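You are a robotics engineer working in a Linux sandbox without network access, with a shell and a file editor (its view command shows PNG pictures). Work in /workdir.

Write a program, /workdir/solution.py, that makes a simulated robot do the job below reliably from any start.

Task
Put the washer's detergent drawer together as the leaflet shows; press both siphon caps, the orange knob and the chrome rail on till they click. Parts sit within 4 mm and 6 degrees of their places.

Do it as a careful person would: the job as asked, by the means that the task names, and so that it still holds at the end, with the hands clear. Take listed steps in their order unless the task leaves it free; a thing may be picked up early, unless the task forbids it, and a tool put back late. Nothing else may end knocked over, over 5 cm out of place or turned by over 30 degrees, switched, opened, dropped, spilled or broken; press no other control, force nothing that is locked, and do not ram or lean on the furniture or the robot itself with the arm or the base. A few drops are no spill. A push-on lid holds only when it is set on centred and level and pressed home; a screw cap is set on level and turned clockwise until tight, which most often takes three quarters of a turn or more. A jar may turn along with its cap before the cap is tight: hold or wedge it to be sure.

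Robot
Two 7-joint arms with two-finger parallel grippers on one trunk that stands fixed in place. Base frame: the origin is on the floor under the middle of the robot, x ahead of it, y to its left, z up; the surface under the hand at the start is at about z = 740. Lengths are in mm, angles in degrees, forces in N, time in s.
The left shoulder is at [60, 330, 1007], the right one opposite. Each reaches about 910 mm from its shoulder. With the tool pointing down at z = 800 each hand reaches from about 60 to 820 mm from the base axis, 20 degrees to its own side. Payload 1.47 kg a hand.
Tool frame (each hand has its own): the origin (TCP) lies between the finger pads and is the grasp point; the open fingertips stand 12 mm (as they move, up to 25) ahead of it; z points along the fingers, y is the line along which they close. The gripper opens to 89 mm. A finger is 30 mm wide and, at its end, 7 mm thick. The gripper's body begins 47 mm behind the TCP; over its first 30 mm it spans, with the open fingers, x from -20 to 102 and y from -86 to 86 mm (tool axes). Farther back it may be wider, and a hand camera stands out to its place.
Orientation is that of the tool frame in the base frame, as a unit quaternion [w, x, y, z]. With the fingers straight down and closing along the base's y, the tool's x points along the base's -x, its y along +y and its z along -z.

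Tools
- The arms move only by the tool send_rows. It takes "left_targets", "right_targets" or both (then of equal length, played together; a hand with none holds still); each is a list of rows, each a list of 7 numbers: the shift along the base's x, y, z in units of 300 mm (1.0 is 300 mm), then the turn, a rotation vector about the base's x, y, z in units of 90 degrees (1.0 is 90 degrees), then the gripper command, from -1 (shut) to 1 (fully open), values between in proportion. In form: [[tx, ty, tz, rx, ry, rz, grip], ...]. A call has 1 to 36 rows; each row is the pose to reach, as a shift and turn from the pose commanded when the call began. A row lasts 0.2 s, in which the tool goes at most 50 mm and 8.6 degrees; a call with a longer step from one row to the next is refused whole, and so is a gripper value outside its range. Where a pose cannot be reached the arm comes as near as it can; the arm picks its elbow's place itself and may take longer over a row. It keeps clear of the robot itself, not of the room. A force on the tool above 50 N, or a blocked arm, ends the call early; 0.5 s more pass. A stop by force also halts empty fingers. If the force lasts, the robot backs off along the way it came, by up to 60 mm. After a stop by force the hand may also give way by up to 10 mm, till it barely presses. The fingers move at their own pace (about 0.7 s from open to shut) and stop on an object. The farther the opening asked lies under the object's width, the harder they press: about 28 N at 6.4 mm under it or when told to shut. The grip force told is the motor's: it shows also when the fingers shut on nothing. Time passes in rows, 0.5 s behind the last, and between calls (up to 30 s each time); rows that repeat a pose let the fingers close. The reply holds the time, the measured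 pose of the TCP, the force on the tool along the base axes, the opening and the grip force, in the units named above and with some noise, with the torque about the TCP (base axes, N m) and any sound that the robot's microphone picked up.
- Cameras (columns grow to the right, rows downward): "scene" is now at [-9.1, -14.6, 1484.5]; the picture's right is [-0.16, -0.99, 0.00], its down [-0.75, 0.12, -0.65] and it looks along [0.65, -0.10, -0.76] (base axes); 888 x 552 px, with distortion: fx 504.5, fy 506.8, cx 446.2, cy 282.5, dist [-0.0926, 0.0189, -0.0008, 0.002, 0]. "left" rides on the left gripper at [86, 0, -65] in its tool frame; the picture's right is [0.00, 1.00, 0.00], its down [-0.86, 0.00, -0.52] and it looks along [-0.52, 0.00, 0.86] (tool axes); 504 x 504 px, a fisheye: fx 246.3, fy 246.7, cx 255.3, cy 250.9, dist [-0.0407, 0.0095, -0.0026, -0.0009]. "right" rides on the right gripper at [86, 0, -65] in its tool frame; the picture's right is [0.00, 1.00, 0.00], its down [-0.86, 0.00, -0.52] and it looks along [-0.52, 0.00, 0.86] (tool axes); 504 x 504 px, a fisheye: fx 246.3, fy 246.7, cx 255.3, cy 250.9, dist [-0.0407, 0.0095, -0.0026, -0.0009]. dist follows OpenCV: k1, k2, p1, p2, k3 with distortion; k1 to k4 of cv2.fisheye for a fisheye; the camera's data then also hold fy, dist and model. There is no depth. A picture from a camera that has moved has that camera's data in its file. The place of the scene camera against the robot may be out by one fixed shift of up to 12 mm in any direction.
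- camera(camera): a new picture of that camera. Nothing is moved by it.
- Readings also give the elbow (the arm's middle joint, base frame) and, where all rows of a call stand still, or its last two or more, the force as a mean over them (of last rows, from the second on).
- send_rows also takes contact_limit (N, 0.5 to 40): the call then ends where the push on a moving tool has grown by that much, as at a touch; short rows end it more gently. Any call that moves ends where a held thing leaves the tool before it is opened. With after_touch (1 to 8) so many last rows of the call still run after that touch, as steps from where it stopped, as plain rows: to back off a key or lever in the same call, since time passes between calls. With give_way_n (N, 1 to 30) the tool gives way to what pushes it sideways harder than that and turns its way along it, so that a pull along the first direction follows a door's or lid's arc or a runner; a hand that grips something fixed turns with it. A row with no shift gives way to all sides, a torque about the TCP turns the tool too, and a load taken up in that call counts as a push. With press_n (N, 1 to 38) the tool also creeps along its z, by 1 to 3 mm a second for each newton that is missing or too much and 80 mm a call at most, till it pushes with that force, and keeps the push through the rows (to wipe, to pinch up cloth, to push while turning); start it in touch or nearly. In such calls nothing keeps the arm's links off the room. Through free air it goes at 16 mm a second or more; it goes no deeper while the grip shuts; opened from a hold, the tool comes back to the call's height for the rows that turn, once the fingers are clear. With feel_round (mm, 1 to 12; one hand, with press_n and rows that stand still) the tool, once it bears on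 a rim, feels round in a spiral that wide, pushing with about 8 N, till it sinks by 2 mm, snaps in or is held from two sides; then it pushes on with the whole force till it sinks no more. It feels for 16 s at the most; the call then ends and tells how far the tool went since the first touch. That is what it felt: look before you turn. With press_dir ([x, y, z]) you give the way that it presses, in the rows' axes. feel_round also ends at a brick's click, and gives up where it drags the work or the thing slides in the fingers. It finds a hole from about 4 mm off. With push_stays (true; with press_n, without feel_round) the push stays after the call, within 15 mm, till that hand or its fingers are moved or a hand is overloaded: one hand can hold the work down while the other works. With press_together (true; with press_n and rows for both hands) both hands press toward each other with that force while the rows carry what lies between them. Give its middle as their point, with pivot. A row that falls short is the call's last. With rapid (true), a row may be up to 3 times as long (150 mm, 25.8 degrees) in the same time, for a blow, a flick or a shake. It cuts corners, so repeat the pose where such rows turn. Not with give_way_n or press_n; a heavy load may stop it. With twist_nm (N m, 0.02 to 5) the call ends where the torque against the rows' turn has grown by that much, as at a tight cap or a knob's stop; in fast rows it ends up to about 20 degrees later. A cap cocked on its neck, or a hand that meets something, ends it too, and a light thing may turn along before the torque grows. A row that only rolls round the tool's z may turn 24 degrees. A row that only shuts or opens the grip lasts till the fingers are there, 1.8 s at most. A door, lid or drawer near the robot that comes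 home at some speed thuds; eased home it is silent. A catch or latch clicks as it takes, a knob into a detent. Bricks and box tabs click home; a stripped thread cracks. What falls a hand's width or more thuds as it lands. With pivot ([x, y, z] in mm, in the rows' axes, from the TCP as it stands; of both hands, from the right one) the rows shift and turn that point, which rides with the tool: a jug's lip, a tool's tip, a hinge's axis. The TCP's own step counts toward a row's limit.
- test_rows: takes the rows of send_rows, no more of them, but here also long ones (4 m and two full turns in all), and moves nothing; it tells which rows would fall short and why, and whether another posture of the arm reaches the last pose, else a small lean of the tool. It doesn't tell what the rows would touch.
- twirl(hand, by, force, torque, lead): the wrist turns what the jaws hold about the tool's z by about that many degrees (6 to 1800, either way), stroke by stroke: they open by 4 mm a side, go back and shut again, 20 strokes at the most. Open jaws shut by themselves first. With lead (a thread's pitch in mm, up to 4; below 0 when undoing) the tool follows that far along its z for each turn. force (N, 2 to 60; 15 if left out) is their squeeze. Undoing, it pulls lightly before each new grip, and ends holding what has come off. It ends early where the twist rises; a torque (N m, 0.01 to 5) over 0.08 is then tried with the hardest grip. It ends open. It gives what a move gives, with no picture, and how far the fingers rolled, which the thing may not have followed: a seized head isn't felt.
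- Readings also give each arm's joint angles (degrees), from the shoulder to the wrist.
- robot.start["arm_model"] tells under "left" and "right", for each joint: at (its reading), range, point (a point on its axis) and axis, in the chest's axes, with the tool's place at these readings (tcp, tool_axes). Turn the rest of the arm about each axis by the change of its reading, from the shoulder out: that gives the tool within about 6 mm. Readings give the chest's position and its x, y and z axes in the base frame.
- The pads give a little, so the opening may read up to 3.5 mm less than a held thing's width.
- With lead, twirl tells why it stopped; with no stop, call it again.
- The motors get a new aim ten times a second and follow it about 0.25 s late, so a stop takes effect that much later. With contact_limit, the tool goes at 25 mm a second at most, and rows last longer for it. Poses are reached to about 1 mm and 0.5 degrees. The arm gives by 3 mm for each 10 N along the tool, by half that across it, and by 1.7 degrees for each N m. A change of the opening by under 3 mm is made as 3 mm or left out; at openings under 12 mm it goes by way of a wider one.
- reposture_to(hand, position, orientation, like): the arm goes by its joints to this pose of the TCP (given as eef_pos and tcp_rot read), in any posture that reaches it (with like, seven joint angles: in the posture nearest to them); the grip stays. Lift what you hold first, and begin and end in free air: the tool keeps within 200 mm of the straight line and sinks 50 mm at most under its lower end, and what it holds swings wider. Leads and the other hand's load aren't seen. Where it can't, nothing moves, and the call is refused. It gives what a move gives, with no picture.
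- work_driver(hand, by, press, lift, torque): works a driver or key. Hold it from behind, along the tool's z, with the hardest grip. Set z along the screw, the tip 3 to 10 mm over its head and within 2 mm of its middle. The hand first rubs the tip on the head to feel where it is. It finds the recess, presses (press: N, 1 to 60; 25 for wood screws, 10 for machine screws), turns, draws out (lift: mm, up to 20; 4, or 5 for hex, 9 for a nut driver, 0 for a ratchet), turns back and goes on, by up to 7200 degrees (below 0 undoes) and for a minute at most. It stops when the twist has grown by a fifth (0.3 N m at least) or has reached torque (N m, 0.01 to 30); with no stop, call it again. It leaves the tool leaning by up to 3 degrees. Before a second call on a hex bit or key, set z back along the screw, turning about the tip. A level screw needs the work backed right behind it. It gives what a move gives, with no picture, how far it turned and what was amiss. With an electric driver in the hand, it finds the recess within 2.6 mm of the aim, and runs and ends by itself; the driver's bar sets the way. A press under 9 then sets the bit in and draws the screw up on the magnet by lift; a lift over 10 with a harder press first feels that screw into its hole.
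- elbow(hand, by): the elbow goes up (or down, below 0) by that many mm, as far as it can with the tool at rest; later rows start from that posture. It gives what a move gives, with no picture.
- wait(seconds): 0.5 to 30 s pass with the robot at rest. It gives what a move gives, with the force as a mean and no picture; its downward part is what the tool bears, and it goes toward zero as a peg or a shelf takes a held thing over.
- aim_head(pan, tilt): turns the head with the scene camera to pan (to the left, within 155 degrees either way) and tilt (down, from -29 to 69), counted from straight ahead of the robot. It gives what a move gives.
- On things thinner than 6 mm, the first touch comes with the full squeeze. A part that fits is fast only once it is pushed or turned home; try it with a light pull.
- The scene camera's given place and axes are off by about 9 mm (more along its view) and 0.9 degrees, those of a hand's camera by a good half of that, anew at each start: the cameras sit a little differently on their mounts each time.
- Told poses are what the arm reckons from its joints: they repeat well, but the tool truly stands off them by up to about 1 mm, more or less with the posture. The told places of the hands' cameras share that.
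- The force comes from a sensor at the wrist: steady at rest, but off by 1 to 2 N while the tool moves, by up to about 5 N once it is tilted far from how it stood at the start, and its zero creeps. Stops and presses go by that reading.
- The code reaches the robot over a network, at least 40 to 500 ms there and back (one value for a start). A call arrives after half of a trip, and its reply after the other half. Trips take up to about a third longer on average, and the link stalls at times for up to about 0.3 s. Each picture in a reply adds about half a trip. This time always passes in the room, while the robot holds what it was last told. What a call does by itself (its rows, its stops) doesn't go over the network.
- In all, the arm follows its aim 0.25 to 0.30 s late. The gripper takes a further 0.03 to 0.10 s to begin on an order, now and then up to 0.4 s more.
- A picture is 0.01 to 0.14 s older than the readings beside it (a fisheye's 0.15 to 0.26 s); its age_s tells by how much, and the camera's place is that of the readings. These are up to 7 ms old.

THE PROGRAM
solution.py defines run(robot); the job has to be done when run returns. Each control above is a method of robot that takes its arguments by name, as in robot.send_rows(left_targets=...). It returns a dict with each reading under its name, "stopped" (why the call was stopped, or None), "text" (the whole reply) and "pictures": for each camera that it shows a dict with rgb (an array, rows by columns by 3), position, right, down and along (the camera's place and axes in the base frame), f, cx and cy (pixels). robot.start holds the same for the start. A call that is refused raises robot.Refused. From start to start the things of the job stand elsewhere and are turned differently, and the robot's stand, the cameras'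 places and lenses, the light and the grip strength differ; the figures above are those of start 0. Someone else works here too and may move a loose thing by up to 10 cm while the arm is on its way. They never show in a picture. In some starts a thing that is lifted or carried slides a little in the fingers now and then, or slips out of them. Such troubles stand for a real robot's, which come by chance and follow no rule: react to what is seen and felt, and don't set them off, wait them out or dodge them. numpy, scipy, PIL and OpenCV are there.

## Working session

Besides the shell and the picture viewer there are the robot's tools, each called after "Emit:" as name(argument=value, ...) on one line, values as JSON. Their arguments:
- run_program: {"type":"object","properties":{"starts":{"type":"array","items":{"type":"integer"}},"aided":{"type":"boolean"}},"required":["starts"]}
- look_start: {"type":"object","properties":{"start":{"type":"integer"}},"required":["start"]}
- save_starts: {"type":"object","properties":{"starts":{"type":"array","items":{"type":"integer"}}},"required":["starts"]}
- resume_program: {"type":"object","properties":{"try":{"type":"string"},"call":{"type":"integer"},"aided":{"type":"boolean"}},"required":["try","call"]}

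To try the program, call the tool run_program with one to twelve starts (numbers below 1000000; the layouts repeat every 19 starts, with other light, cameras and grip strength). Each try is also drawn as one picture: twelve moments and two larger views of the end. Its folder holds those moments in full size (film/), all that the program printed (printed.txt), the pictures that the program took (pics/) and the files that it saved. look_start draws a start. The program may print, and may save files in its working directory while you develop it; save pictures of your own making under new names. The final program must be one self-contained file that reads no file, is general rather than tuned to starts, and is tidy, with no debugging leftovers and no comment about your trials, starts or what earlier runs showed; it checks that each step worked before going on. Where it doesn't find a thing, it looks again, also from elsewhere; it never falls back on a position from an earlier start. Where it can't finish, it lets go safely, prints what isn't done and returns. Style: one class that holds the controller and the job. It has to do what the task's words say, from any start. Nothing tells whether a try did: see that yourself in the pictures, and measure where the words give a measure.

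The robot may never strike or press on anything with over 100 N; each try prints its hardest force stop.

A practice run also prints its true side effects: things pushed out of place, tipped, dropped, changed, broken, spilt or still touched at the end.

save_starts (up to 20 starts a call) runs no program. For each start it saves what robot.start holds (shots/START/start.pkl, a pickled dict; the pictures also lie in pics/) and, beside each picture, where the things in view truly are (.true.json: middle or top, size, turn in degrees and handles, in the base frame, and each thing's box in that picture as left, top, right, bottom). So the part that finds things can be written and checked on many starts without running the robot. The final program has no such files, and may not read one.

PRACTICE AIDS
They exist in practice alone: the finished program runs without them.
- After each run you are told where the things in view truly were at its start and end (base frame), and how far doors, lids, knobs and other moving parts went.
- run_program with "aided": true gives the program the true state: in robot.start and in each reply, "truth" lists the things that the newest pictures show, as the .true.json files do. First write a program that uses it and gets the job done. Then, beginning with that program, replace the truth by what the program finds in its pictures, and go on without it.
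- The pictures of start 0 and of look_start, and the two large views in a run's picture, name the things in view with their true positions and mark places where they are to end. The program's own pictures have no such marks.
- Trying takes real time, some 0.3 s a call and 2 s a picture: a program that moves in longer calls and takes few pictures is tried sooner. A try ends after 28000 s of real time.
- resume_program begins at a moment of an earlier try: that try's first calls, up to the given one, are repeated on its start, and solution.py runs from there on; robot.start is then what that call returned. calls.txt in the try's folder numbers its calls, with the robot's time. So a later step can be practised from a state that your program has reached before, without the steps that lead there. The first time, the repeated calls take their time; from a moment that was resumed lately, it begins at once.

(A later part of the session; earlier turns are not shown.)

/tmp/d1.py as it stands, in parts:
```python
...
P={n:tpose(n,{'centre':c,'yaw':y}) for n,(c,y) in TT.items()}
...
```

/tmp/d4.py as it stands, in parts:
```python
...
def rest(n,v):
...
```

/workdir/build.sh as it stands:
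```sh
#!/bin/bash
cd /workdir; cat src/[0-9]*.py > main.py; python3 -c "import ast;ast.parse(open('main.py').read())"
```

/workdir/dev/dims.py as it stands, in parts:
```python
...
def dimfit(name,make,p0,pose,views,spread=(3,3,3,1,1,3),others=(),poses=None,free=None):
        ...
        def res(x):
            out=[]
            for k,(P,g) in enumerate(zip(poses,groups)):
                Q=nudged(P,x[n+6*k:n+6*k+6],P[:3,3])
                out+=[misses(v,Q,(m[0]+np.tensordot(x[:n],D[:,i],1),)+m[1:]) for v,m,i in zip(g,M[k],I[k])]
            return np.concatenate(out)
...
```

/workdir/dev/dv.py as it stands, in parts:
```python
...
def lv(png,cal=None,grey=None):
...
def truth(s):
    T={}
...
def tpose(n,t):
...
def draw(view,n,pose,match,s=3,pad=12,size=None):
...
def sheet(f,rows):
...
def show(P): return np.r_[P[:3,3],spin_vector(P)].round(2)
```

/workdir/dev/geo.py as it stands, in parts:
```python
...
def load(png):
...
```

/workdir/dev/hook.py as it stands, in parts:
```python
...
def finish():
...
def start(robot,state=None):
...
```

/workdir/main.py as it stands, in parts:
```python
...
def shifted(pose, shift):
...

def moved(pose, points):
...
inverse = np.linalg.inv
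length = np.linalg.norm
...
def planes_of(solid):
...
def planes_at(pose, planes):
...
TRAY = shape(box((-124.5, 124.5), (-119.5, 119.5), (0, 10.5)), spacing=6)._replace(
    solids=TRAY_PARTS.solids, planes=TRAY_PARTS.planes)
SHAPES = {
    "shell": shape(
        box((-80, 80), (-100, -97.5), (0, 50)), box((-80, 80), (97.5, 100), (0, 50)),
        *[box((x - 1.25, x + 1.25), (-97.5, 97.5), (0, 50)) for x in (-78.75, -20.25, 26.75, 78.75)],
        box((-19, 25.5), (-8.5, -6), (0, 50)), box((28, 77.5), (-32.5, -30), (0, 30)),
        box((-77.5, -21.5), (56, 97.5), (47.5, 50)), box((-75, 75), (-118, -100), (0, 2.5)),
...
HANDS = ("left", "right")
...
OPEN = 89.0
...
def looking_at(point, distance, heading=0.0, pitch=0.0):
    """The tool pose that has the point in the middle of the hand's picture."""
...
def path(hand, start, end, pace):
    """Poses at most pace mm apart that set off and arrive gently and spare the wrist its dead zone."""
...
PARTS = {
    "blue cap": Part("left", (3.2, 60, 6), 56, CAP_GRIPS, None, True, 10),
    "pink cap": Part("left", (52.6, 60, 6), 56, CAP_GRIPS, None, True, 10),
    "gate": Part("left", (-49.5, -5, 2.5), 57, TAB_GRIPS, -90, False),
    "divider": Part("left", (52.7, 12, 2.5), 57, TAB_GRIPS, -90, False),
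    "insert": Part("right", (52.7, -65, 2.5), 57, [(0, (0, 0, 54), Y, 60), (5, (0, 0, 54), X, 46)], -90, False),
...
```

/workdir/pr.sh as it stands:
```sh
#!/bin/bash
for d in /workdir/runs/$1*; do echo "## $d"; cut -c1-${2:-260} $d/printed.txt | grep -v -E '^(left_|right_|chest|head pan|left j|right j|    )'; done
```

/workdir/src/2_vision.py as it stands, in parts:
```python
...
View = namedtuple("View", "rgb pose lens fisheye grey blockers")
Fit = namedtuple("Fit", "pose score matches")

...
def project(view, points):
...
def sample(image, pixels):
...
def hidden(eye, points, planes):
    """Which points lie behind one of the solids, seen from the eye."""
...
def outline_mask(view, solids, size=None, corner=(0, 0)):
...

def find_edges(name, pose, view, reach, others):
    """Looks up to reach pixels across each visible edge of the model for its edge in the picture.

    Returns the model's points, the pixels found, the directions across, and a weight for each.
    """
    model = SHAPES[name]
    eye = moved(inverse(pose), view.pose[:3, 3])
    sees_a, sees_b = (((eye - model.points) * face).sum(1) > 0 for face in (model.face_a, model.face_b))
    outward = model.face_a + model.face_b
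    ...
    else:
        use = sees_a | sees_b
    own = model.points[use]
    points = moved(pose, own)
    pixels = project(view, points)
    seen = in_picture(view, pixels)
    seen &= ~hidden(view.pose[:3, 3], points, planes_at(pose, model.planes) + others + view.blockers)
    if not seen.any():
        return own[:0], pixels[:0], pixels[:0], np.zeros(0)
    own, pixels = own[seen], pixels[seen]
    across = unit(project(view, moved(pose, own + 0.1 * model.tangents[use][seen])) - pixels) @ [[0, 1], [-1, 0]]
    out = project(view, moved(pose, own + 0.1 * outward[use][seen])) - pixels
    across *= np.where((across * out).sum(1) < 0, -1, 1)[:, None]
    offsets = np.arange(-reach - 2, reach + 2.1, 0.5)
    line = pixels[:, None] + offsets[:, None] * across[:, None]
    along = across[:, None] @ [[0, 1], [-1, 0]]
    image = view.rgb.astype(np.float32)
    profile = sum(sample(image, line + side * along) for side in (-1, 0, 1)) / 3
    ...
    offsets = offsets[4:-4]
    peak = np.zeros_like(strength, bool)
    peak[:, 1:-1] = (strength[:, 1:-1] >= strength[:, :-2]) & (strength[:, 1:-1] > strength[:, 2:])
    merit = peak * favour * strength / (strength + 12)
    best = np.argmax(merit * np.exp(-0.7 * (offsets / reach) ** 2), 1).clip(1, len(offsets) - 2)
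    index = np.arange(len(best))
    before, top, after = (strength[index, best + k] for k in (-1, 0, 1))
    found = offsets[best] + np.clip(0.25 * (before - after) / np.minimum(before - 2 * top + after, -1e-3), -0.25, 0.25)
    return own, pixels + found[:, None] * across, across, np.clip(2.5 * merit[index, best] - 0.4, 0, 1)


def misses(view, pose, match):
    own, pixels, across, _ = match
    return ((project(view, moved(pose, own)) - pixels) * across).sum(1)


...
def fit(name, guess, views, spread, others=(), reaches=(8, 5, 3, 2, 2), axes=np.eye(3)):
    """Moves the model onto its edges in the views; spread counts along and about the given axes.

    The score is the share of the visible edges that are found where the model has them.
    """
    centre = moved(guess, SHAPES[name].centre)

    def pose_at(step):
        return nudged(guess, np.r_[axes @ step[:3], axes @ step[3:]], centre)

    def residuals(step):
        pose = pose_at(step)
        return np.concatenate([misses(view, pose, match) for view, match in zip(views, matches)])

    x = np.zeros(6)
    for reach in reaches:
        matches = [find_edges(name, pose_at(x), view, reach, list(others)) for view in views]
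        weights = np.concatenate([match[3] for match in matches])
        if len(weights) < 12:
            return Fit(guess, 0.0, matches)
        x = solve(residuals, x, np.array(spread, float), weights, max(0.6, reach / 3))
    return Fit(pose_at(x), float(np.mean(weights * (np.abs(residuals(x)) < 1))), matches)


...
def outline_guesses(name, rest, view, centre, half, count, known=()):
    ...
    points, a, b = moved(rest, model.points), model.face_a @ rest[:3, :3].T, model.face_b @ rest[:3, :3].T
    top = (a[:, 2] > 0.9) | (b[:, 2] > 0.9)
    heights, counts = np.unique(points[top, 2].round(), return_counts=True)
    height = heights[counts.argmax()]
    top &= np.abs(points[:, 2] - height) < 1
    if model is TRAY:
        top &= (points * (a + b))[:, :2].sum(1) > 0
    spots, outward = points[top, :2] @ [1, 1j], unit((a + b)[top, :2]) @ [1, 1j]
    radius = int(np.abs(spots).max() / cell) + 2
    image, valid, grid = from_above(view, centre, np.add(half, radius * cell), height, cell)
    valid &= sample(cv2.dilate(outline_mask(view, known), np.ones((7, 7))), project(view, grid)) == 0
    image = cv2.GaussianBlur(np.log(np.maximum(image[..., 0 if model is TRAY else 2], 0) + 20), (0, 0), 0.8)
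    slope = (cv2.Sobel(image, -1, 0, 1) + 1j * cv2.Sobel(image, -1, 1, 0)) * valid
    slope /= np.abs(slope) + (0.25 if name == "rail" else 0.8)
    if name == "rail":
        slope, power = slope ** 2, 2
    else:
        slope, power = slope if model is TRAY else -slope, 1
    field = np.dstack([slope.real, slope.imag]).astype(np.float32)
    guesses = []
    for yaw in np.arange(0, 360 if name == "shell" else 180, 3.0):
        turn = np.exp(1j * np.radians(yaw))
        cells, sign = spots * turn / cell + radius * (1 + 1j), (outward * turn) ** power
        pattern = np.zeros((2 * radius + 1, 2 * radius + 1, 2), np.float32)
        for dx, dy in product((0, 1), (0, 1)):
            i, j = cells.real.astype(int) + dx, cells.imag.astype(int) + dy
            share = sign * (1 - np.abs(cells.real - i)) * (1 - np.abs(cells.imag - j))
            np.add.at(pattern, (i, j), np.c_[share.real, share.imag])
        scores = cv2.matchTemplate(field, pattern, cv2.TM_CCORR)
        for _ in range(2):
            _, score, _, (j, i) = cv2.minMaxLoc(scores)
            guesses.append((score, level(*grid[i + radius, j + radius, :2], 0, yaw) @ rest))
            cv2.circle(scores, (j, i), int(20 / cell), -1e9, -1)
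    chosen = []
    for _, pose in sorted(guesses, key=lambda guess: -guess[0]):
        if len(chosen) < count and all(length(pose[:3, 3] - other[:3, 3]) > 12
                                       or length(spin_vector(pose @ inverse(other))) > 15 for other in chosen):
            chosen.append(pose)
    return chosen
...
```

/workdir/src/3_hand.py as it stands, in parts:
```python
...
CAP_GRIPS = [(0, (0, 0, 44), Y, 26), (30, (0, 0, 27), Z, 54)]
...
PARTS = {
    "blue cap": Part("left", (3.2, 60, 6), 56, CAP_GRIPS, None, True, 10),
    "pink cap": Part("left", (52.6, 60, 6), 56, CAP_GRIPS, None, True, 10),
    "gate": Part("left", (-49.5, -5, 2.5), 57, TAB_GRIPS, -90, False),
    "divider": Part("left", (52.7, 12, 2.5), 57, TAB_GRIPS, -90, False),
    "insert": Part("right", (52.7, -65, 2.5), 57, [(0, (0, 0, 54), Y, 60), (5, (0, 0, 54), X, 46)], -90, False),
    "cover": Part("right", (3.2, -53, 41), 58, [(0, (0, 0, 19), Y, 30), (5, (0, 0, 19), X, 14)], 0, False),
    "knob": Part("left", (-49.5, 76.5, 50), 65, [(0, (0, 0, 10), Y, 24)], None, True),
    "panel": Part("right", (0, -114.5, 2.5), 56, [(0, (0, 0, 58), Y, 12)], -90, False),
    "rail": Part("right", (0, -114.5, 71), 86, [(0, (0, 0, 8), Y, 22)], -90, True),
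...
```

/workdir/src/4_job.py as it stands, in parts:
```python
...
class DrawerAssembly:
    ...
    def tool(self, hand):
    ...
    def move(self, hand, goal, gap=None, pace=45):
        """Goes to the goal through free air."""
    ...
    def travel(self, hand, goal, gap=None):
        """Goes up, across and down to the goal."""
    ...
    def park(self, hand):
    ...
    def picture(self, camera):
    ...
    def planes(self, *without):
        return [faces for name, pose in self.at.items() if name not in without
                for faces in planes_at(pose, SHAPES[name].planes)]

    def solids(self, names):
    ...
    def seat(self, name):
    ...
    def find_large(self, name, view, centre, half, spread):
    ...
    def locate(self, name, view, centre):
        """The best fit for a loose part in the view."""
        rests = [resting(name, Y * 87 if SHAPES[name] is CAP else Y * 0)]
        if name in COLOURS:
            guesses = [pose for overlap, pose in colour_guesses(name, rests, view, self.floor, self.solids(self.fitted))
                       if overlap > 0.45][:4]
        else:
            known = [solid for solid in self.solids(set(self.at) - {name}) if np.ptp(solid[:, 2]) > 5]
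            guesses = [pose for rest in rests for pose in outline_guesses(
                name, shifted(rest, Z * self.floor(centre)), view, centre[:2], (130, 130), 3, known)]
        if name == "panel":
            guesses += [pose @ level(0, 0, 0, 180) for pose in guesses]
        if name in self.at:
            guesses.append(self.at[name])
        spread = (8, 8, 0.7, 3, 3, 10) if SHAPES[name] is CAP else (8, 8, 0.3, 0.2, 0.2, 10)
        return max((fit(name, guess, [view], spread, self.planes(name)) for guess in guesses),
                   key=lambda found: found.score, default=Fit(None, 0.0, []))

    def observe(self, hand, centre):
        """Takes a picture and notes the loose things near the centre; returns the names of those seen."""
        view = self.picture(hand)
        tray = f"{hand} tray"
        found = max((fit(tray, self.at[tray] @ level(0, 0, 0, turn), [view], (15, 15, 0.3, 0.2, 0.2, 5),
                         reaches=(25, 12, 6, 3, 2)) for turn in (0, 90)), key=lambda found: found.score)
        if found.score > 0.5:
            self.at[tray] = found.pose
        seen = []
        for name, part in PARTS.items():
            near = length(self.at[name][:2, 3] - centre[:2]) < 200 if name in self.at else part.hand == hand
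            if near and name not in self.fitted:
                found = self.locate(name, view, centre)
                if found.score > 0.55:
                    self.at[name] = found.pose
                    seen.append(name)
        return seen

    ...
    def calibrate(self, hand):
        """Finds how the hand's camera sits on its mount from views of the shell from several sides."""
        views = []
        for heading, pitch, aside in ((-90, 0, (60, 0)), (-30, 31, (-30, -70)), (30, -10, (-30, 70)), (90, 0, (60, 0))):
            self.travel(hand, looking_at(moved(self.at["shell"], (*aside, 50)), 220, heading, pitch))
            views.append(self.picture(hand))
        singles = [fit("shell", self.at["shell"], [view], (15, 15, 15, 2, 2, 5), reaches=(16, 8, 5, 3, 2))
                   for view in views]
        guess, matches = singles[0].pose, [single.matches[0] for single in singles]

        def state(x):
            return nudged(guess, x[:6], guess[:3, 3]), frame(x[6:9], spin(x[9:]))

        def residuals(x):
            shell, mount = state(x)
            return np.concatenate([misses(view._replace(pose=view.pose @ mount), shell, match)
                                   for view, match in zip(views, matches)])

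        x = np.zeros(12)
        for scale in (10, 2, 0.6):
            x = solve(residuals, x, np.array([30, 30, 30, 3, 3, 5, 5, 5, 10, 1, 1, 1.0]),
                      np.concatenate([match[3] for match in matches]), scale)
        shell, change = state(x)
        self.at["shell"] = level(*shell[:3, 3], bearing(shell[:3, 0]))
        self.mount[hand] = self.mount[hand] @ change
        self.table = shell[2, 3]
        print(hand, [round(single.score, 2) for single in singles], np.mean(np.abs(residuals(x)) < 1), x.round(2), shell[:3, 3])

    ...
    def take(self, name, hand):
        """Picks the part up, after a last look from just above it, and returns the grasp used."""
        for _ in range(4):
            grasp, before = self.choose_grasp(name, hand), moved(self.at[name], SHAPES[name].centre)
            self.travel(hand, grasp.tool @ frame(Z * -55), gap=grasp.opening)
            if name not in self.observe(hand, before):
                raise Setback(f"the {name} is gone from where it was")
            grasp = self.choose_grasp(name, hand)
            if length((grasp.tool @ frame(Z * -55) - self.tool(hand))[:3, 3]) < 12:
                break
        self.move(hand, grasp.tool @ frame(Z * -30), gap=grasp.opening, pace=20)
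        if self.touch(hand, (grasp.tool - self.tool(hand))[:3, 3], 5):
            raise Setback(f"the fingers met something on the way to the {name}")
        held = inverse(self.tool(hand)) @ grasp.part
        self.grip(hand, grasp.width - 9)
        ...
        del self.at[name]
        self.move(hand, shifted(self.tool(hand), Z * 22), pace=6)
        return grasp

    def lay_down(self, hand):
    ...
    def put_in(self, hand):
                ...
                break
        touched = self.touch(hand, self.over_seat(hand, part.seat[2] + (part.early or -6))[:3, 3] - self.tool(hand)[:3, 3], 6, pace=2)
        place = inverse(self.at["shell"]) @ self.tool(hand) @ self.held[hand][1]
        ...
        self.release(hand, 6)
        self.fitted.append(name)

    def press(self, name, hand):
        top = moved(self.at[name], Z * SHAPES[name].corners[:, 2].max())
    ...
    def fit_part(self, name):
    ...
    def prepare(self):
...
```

View /workdir/runs/009_start9/fits0.png

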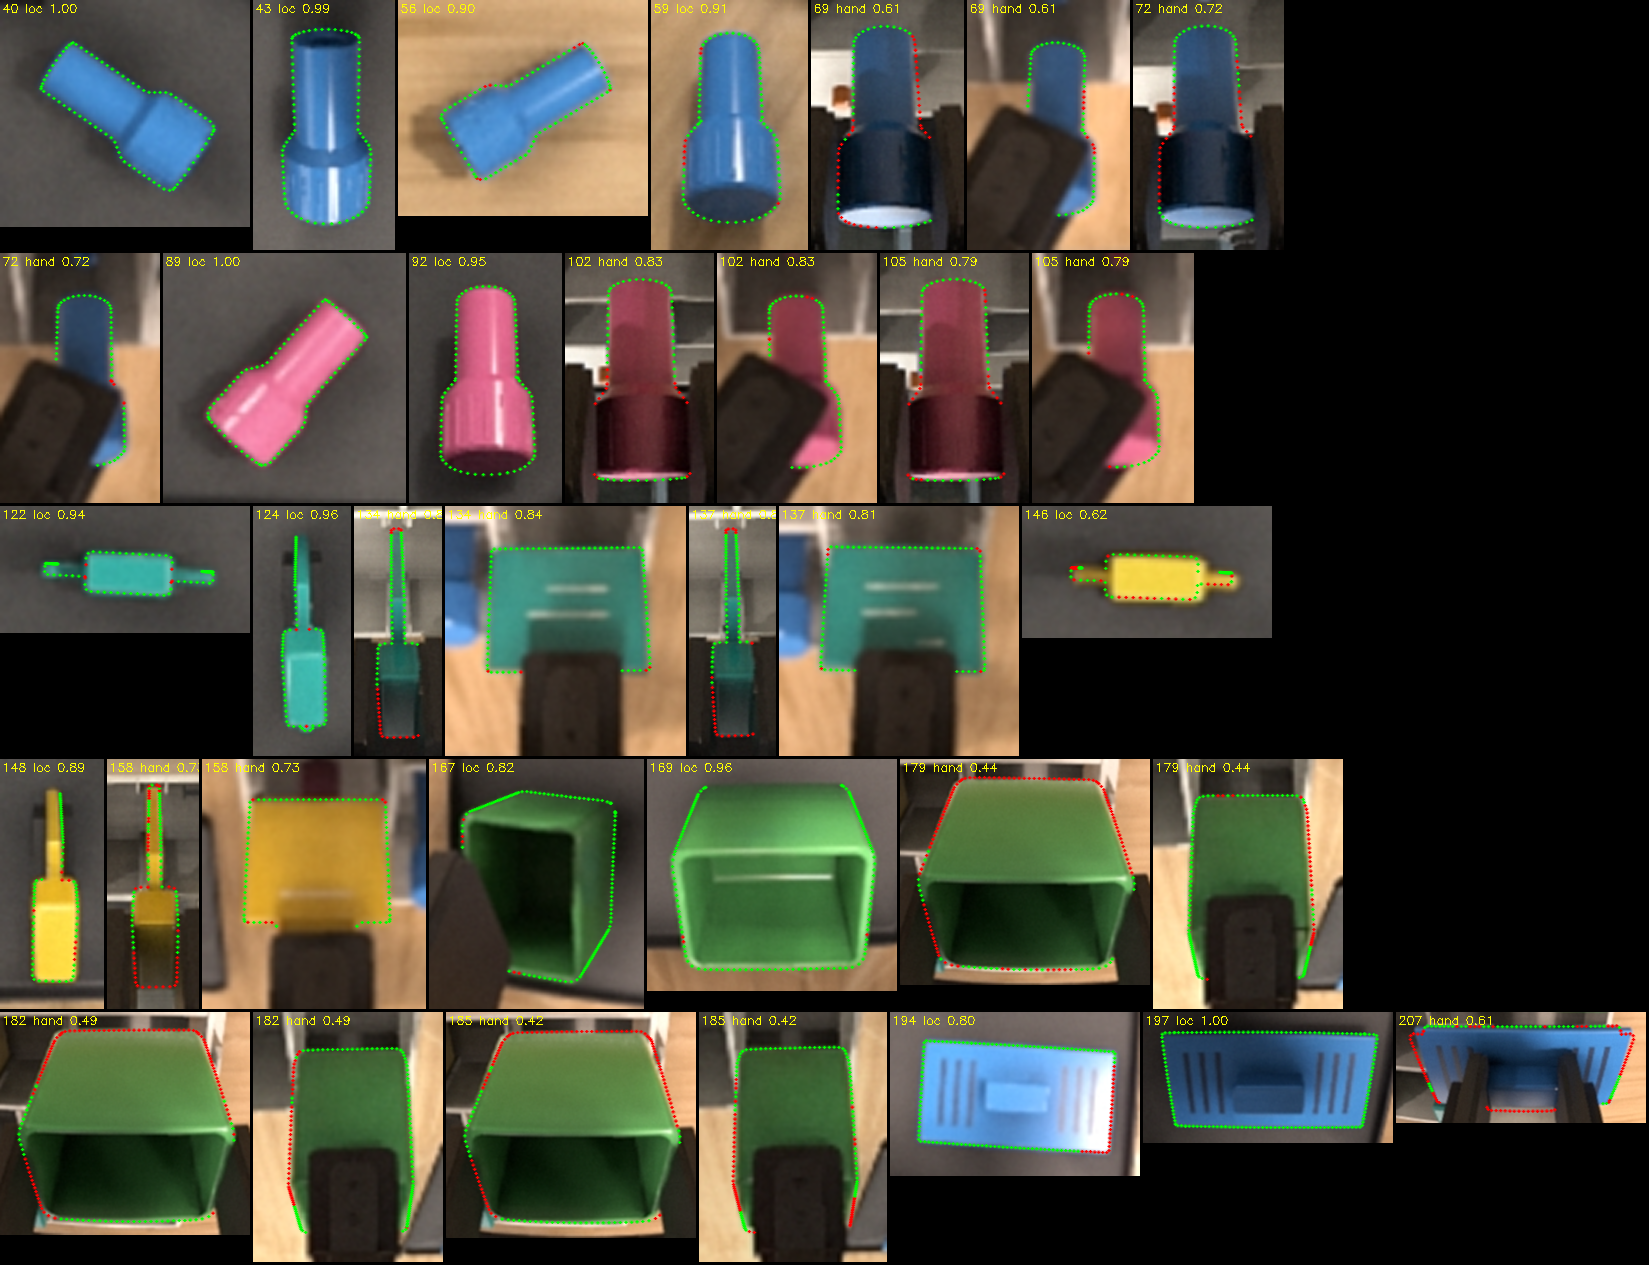

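View /workdir/runs/009_start9/fits1.png

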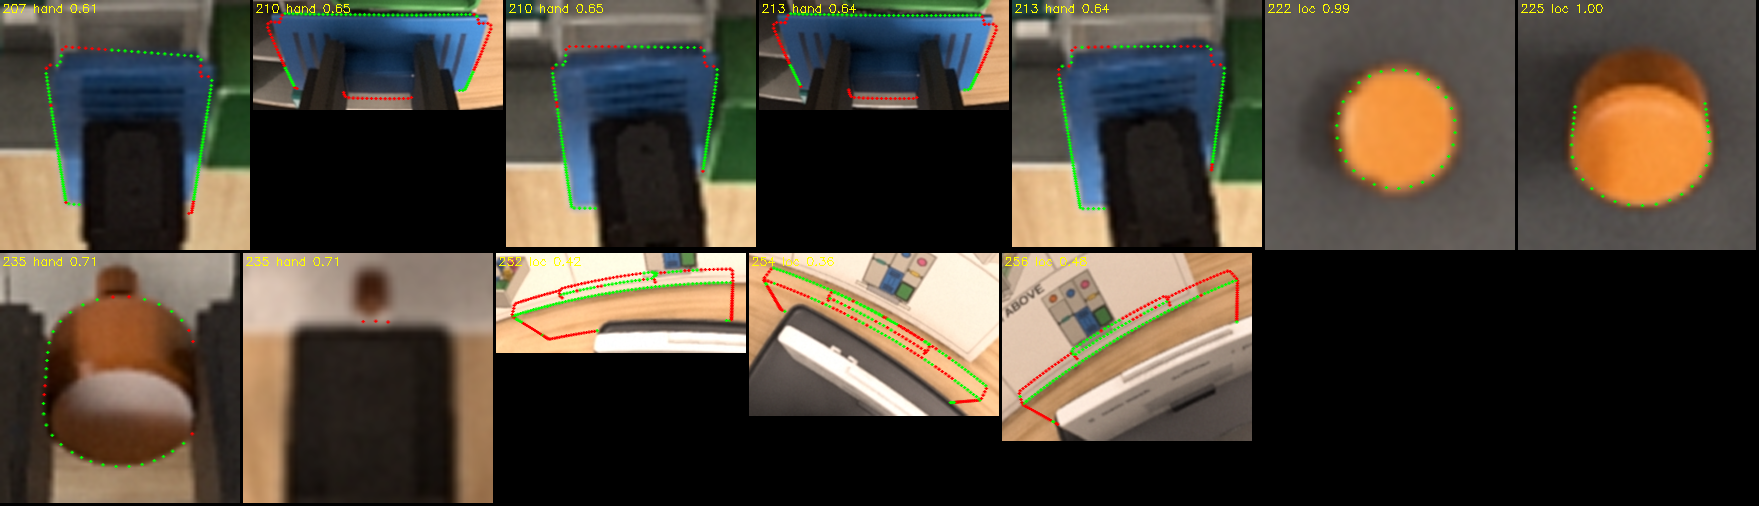

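```bash
cd /workdir && python3 - <<'E'
s=open('src/2_vision.py').read()
old=s[s.index("        pattern = np.zeros((2 * radius + 1"):s.index("        for _ in range(2):\n            _, score")]
new='''        patterns = np.zeros((4, 2 * radius + 1, 2 * radius + 1, 2), np.float32)
        for dx, dy in product((0, 1), (0, 1)):
            i, j = cells.real.astype(int) + dx, cells.imag.astype(int) + dy
            share = sign * (1 - np.abs(cells.real - i)) * (1 - np.abs(cells.imag - j)) / np.bincount(sides)[sides]
            np.add.at(patterns, (sides, i, j), np.c_[share.real, share.imag])
        scores = sum(np.sqrt(cv2.matchTemplate(field, pattern, cv2.TM_CCORR).clip(0)) for pattern in patterns)
'''
s=s.replace(old,new)
s=s.replace('''    radius = int(np.abs(spots).max() / cell) + 2
''','''    sides = side_of((a + b)[top])
    radius = int(np.abs(spots).max() / cell) + 2
''')
s=s.replace('''def find_edges(''','''def side_of(directions):
    """0 to 3: toward which of the four level sides each direction points most."""
    return np.round(np.arctan2(directions[:, 1], directions[:, 0]) / (np.pi / 2)).astype(int) % 4


def find_edges(''')
s=s.replace('Fit = namedtuple("Fit", "pose score matches")','Match = namedtuple("Match", "points pixels across weights sides")\nFit = namedtuple("Fit", "pose score matches")')
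s=s.replace('''        return own[:0], pixels[:0], pixels[:0], np.zeros(0)
''','''        return Match(own[:0], pixels[:0], pixels[:0], np.zeros(0), np.zeros(0, int))
''')
s=s.replace('''    return own, pixels + found[:, None] * across, across, np.clip(2.5 * merit[index, best] - 0.4, 0, 1)
''','''    return Match(own, pixels + found[:, None] * across, across, np.clip(2.5 * merit[index, best] - 0.4, 0, 1),
                 side_of(outward[use][seen]))
''')
s=s.replace('''    own, pixels, across, _ = match
    return ((project(view, moved(pose, own)) - pixels) * across).sum(1)
''','''    """How far each edge point of the model lies from its match, in pixels but at least in half millimetres."""
    points = moved(pose, match.points)
    coarseness = np.minimum(length(points - view.pose[:3, 3], axis=1) / view.lens[0] / 0.7, 1)
    return ((project(view, points) - match.pixels) * match.across).sum(1) * coarseness
''').replace("in pixels but at least in half millimetres","in pixels (from close by, in 0.7 mm)")
s=s.replace("weights = np.concatenate([match[3] for match in matches])","weights = np.concatenate([match.weights for match in matches])")
s=s.replace('''    return Fit(pose_at(x), float(np.mean(weights * (np.abs(residuals(x)) < 1))), matches)
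''','''    found, sides = weights * (np.abs(residuals(x)) < 1), np.concatenate([match.sides for match in matches])
    shares = np.bincount(sides, found, 4) / (np.bincount(sides, minlength=4) + 1)
    return Fit(pose_at(x), (found.mean() + shares.mean()) / 2, matches)
''')
s=s.replace("The score is the share of the visible edges that are found where the model has them.","The score is the share of the visible edges, overall and side by side, found where the model has them.")
open('src/2_vision.py','w').write(s)
s=open('src/3_hand.py').read()
s=s.replace("60, 6), 56, CAP_GRIPS, None, True, 10)","60, 12), 56, CAP_GRIPS, None, True, 4)").replace("-5, 2.5)","-5, 4)").replace("12, 2.5)","12, 4)").replace("-65, 2.5)","-65, 4)").replace("-53, 41)","-53, 42)")
open('src/3_hand.py','w').write(s)
s=open('src/4_job.py').read()
s=s.replace("match[3]","match.weights")
s=s.replace('''            known = [solid for solid in self.solids(set(self.at) - {name}) if np.ptp(solid[:, 2]) > 5]
''','''            known = self.solids(["shell", *self.fitted])
            if name == "rail":
                known += [solid for solid in self.solids(["left tray", "right tray"]) if np.ptp(solid[:, 2]) > 5]
''')
s=s.replace('''            if near and name not in self.fitted:''','''            if near and name not in self.fitted and (name != "rail" or "panel" in self.fitted):''')
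s=s.replace("- self.tool(hand)[:3, 3], 6, pace=2)","- self.tool(hand)[:3, 3], 12, pace=2)")
open('src/4_job.py','w').write(s)
E
sed -i 's/(m\[0\]+np.tensordot(x\[:n\],D\[:,i\],1),)+m\[1:\]/m._replace(points=m[0]+np.tensordot(x[:n],D[:,i],1))/' dev/dims.py
./build.sh; cat > /tmp/d5.py <<'E'
exec(open('/tmp/d1.py').read().split("rows=[]")[0])
import time
j=DrawerAssembly.__new__(DrawerAssembly); j.__dict__.update(pickle.load(open('/workdir/runs/009_start9/state_248.pkl','rb'))); print({k:show(v) for k,v in j.at.items() if k in('rail','panel')})
for k in ('rail','panel'): j.at.pop(k,None)
V=R+[lv(f,None,j.grey['right']) for f in sorted(glob.glob('/workdir/runs/009_start9/pics/*right.png'))[-3:]]
V[-3:]=[v._replace(pose=v.pose@j.mount['right']) for v in V[-3:]]
rows=[]
for n in ('panel','rail'):
    t=time.time(); out=[]; row=[]
    for v in V:
        f=j.locate(n,v,np.array([661,-360,744.])); c=moved(P[n],SHAPES[n].centre)
        out.append(f'{f.score:.2f}/{length(moved(f.pose,SHAPES[n].centre)-c):.1f}'); row.append(draw(v,n,f.pose,f.matches[0],size=240))
    print(n,' '.join(out),round((time.time()-t)/len(out),2)); rows+=[row[:7],row[7:]]
sheet('/tmp/s.png',rows)
for s in range(19):
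    v=lv(f'/workdir/shots/{s}/pics/000_scene.png'); T=truth(s); t=time.time()
    f=j.find_large('shell',v,(580,0),(250,300),(10,10,10,1,1,5)); print(s,round(f.score,2),round(length((inverse(tpose('shell',T['shell']))@f.pose)[:3,3])),round(time.time()-t,1),end=' | ')
E
python3 /tmp/d5.py
```

```text
{'rail': array([ 473.84, -349.06,  743.49,   -0.  ,   -0.01,  162.74])}
panel 0.80/1.6 0.22/116.0 0.21/104.2 0.20/131.0 0.87/1.6 0.81/1.3 0.80/1.2 0.59/1.2 0.67/1.4 0.83/1.2 0.93/1.6 0.73/1.5 0.84/1.4 0.93/1.8 1.07
rail 0.75/118.4 0.61/142.2 0.42/124.8 0.54/127.8 0.45/143.1 0.40/151.9 0.49/129.2 0.51/170.5 0.44/126.3 0.47/142.9 0.46/140.1 0.51/146.9 0.54/131.5 0.52/142.8 1.05
0 0.96 16 3.0 | 1 0.96 18 3.0 | 2 0.79 17 3.0 | 3 0.95 27 3.0 | 4 0.96 8 3.0 | 5 0.96 26 3.0 | 6 0.91 22 3.0 | 7 0.9 18 2.9 | 8 0.98 29 3.0 | 9 0.88 3 3.0 | 10 0.97 15 3.1 | 11 0.95 14 3.0 | 12 0.99 15 3.0 | 13 0.78 26 3.0 | 14 0.87 8 2.9 | 15 0.91 17 3.0 | 16 0.92 12 3.0 | 17 0.85 23 3.0 | 18 0.92 14 3.1 | 
```

View /tmp/s.png

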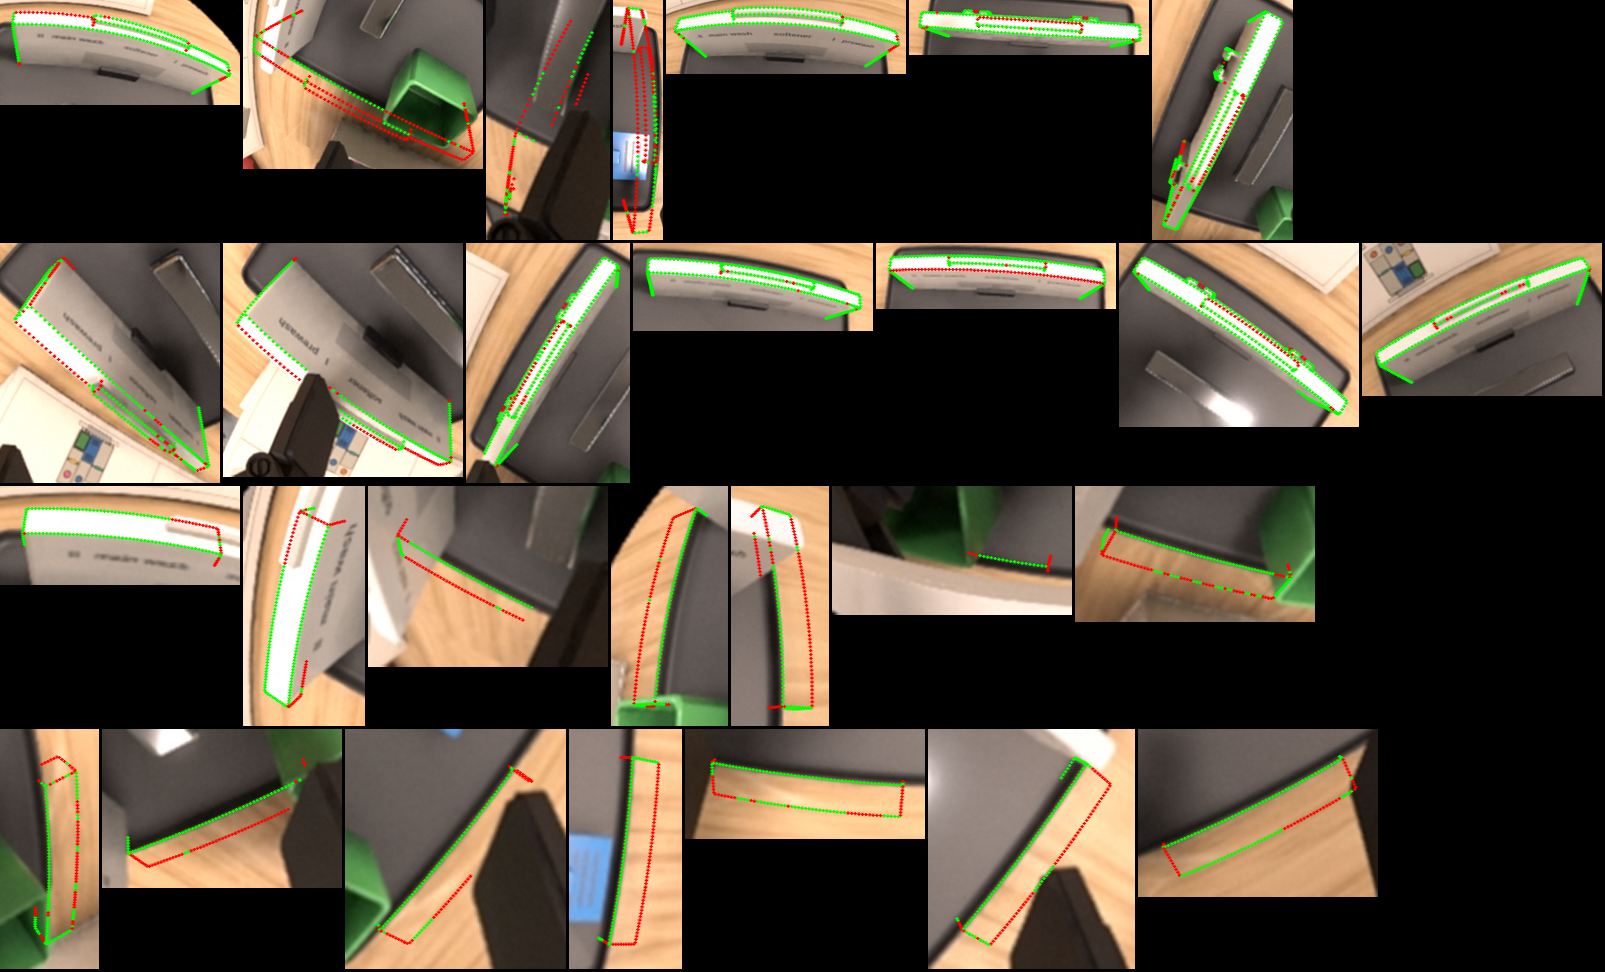

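```bash
cd /workdir && python3 - <<'E'
s=open('src/2_vision.py').read()
s=s.replace('''    valid &= sample(cv2.dilate(outline_mask(view, known), np.ones((7, 7))), project(view, grid)) == 0
''','''    covered = hidden(view.pose[:3, 3], (grid - Z * height + Z * rest[2, 3]).reshape(-1, 3), list(known)) if False else None
''') if False else s
old=s[s.index("    valid &= sample(cv2.dilate(outline_mask"):s.index("    image = cv2.GaussianBlur(np.log(")]
new='''    eye = view.pose[:3, 3]
    covered = hidden(eye, eye + 2 * (grid.reshape(-1, 3) - eye), [*known, *view.blockers]).reshape(valid.shape)
    valid &= cv2.dilate(np.uint8(covered), np.ones((5, 5))) == 0
'''
s=s.replace(old,new)
open('src/2_vision.py','w').write(s)
s=open('src/4_job.py').read()
old=s[s.index('            known = self.solids(["shell", *self.fitted])'):s.index("            guesses = [pose for rest in rests")]
new='''            known = self.solids(["shell", *self.fitted])
            if name == "rail":
                known += [solid for solid in self.solids(["left tray", "right tray"]) if np.ptp(solid[:, 2]) > 5]
            known = [planes_of(solid) for solid in known]
'''
s=s.replace(old,new)
open('src/4_job.py','w').write(s)
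E
./build.sh; sed -i "s/^for n in ('panel','rail'):/for k in ('panel','insert','cover'): j.at[k]=P[k]\nj.fitted=['panel','insert','cover']\nfor n in ('rail',):/; s/^for s in range(19)/for s in range(0)/" /tmp/d5.py; python3 /tmp/d5.py
```

```text
{'rail': array([ 473.84, -349.06,  743.49,   -0.  ,   -0.01,  162.74])}
rail 0.29/153.9 0.47/143.1 0.25/164.7 0.30/178.6 0.48/140.7 0.30/107.6 0.32/140.9 0.42/145.8 0.29/179.2 0.37/138.4 0.31/139.3 0.52/146.9 0.35/156.2 0.37/153.0 1.36
```

View /tmp/s.png

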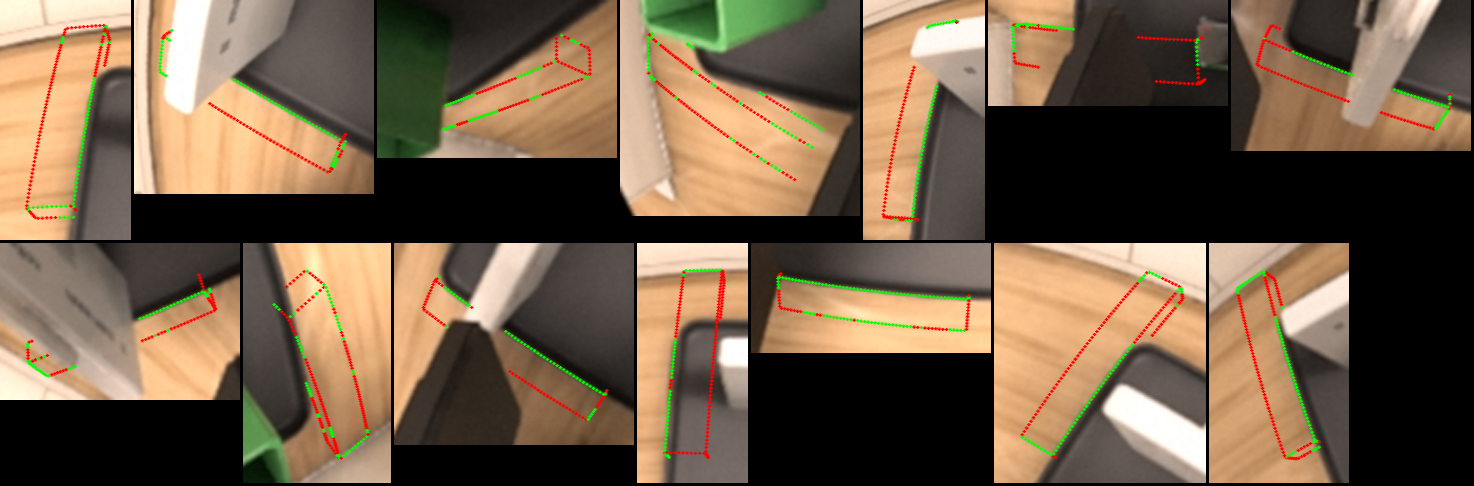

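```bash
cd /workdir && python3 - <<'E'
s=open('src/4_job.py').read()
old=s[s.index('            known = self.solids(["shell", *self.fitted])'):s.index("            guesses = [pose for rest in rests")]
new='''            known = [planes_of(solid) for solid in self.solids(["shell", *self.fitted])]
            if name == "rail":
                known += [faces for hand in HANDS for faces in planes_at(self.at[f"{hand} tray"], TRAY.planes[1:])]
'''
s=s.replace(old,new)
open('src/4_job.py','w').write(s)
E
./build.sh; python3 /tmp/d5.py
```

```text
{'rail': array([ 473.84, -349.06,  743.49,   -0.  ,   -0.01,  162.74])}
rail 0.67/2.2 0.88/1.1 0.72/1.8 0.81/1.5 0.77/1.5 0.80/1.0 0.82/0.8 0.76/1.4 0.73/1.3 0.81/1.3 0.65/1.7 0.74/0.9 0.64/1.7 0.63/3.0 1.31
```

View /tmp/s.png

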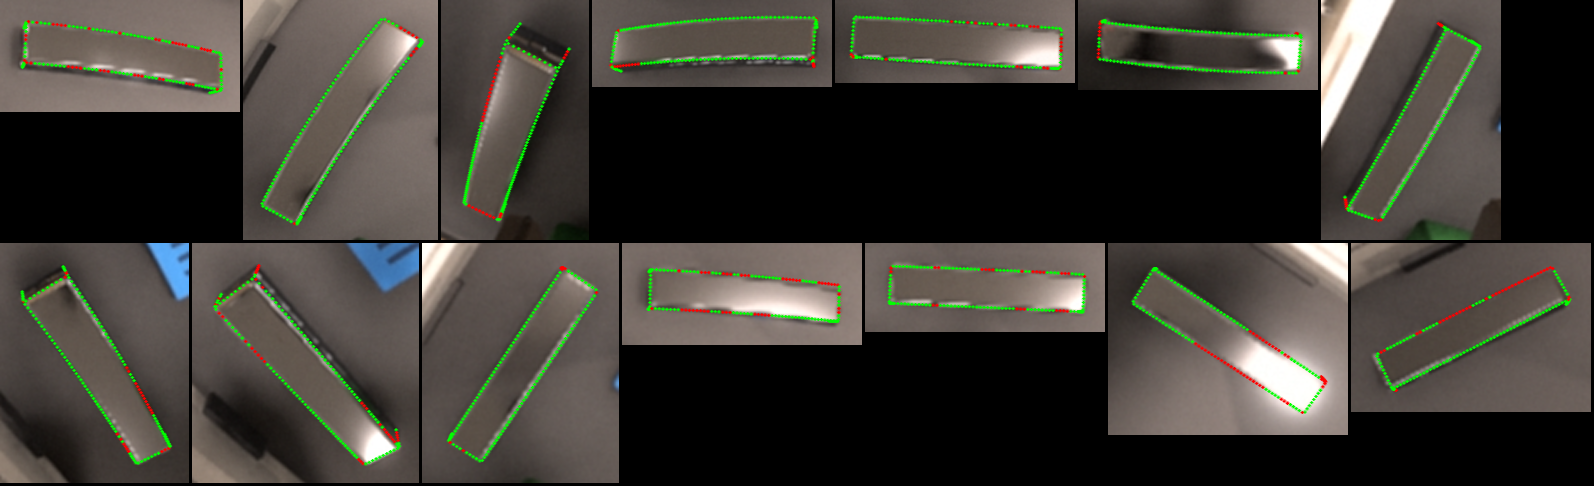

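```bash
cd /workdir && python3 - <<'E'
s=open('src/4_job.py').read()
s=s.replace("for name, pose in self.at.items() if name not in without\n","for name, pose in self.at.items() if name not in without and SHAPES[name] is not TRAY\n")
open('src/4_job.py','w').write(s)
E
./build.sh; cat > solution.py <<'E'
import sys; sys.path.insert(0,'/workdir/dev')
from hook import *
def run(robot):
    j=start(robot,'/workdir/runs/009_start9/state_248.pkl'); j.at.pop('rail')
    try:
        for n in PARTS:
            if n not in j.fitted: j.fit_part(n)
        j.travel('right',looking_at(moved(j.at['shell'],(0,-110,60)),200,-90,-29),gap=OPEN); j.picture('right')
        j.park('left')
        j.travel('right',looking_at(moved(j.at['shell'],(0,-110,60)),200,0,-20),gap=OPEN); j.picture('right')
        j.travel('right',looking_at(moved(j.at['shell'],(0,-30,50)),220,0,31),gap=OPEN); j.picture('right')
    except Exception: traceback.print_exc(file=sys.stdout)
    finish()
E
```

```text
(no output)
```

Emit:
resume_program(try="009_start9", call=248)

```text
start 9: the program ran to its end; ended at 637 s after 36 calls; force stops 0; side effects: none; picture: runs/010_start9/film.png
truly, at the start (base frame, mm): detergent drawer shell middle [577.0, -95.0, 769.0], turned -96.0 degrees; liquid gate middle [727.0, 147.0, 775.0], turned -93.0 degrees; drawer divider middle [733.0, 267.0, 775.0], turned -93.0 degrees; prewash insert middle [611.0, -286.0, 773.0], turned -93.0 degrees; softener cover middle [603.0, -421.0, 756.0], turned -3.0 degrees; drawer front panel middle [740.0, -364.0, 782.0], turned -93.0 degrees; blue siphon cap middle [687.0, 222.0, 757.0], turned 55.0 degrees; pink siphon cap middle [594.0, 187.0, 757.0], turned -43.0 degrees; release knob middle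 [624.0, 282.0, 752.0], turned -93.0 degrees; chrome grip rail middle [676.0, -360.0, 751.0], turned -93.0 degrees; drawer insert tray middle [670.0, 210.0, 749.0], turned -93.0 degrees
truly, at the end (base frame, mm): detergent drawer shell middle [435.0, 0.0, 769.0], turned 0.0 degrees; liquid gate middle [385.0, 3.0, 775.0], turned 0.0 degrees; drawer divider middle [487.0, 21.0, 775.0], turned 0.0 degrees; prewash insert middle [488.0, -57.0, 773.0], turned -2.0 degrees; softener cover middle [439.0, -44.0, 794.0], turned 1.0 degrees; drawer front panel middle [448.0, -184.0, 805.0], turned -97.0 degrees; blue siphon cap middle [437.0, 69.0, 779.0], turned -10.0 degrees; pink siphon cap middle [487.0, 69.0, 779.0], turned 14.0 degrees; release knob middle [385.0, 85.0, 798.0], turned -90.0 degrees; chrome grip rail middle [676.0, -360.0, 751.0], turned -93.0 degrees; drawer front tray middle [661.0, -360.0, 749.0], turned -93.0 degrees; drawer insert tray middle [670.0, 210.0, 749.0], turned -94.0 degrees
== before panel: call 248 t=542.1 real=579
  locate panel 0.88 [ 741.2 -365.   781.5  -93.5]
  locate panel 0.73 [ 740.8 -365.1  781.8  -93.7]
took panel 304 [ 736.7 -364.8  818.1   86.3    0.     0. ] 12 13.5
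  locate panel 0.84 [ 444.1 -189.   777.5   46. ]
  locate panel 0.78 [ 444.1 -189.8  777.7   46. ]
took panel 301 [ 447.1 -192.6  814.1   46.     0.     0. ] 12 13.5
  locate panel 0.63 [ 449.4 -186.   802.2  -96.8]
  locate panel 0.44 [ 450.7 -189.2  777.3  -98.2]
Traceback (most recent call last):
  File "solution.py", line 7, in run
    if n not in j.fitted: j.fit_part(n)
                          ~~~~~~~~~~^^^
  File "/workdir/dev/hook.py", line 38, in fit_part
    s.now=name; s.save('before '+name); return super().fit_part(name)
                                               ~~~~~~~~~~~~~~~~^^^^^^
  File "/workdir/main.py", line 979, in fit_part
    if self.take(name, hand).direct:
       ~~~~~~~~~^^^^^^^^^^^^
  File "/workdir/main.py", line 883, in take
    raise Setback(f"the {name} is gone from where it was")
main.Setback: the panel is gone from where it was
```

```bash
cd /workdir; ./pr.sh 010; ls runs/010*/pics | grep png | tail -22 | tr '\n' ' '
```

```text
## /workdir/runs/010_start9
== before panel: call 248 t=542.1 real=579
  locate panel 0.88 [ 741.2 -365.   781.5  -93.5]
  locate panel 0.73 [ 740.8 -365.1  781.8  -93.7]
took panel 304 [ 736.7 -364.8  818.1   86.3    0.     0. ] 12 13.5
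  locate panel 0.84 [ 444.1 -189.   777.5   46. ]
  locate panel 0.78 [ 444.1 -189.8  777.7   46. ]
took panel 301 [ 447.1 -192.6  814.1   46.     0.     0. ] 12 13.5
  locate panel 0.63 [ 449.4 -186.   802.2  -96.8]
  locate panel 0.44 [ 450.7 -189.2  777.3  -98.2]
Traceback (most recent call last):
  File "solution.py", line 7, in run
  File "/workdir/dev/hook.py", line 38, in fit_part
  File "/workdir/main.py", line 979, in fit_part
  File "/workdir/main.py", line 883, in take
main.Setback: the panel is gone from where it was
297_right.png 299_right.png 315_right.png 317_right.png 330_right.png 332_right.png 
```

```bash
cd /workdir && python3 - <<'E'
s=open('src/4_job.py').read()
s=s.replace('''        self.fitted.append(name)
''','''        self.fitted.append(name)
        self.at[name] = self.seat(name)
''')
s=s.replace('''        self.move(hand, shifted(self.tool(hand), Z * 22), pace=6)
''','''        self.move(hand, shifted(self.tool(hand), Z * 22), pace=6)
        print("lifted", self.reading[f"{hand}_force"])
''')
open('src/4_job.py','w').write(s)
s=open('src/3_hand.py').read()
s=s.replace("[(0, (0, 0, 58), Y, 12)]","[(0, (0, 0, 63), Y, 13.5)]")
open('src/3_hand.py','w').write(s)
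E
./build.sh; cat > solution.py <<'E'
import sys; sys.path.insert(0,'/workdir/dev')
from hook import *
def run(robot):
    j=start(robot)
    try:
        j.prepare()
        for n in ('panel','rail'): j.fit_part(n)
        j.travel('right',looking_at(moved(j.at['shell'],(0,-110,60)),200,-90,-29),gap=OPEN); j.picture('right')
        j.park('left')
        j.travel('right',looking_at(moved(j.at['shell'],(0,-110,60)),200,0,-20),gap=OPEN); j.picture('right')
    except Exception: traceback.print_exc(file=sys.stdout)
    finish()
E
```

```text
(no output)
```

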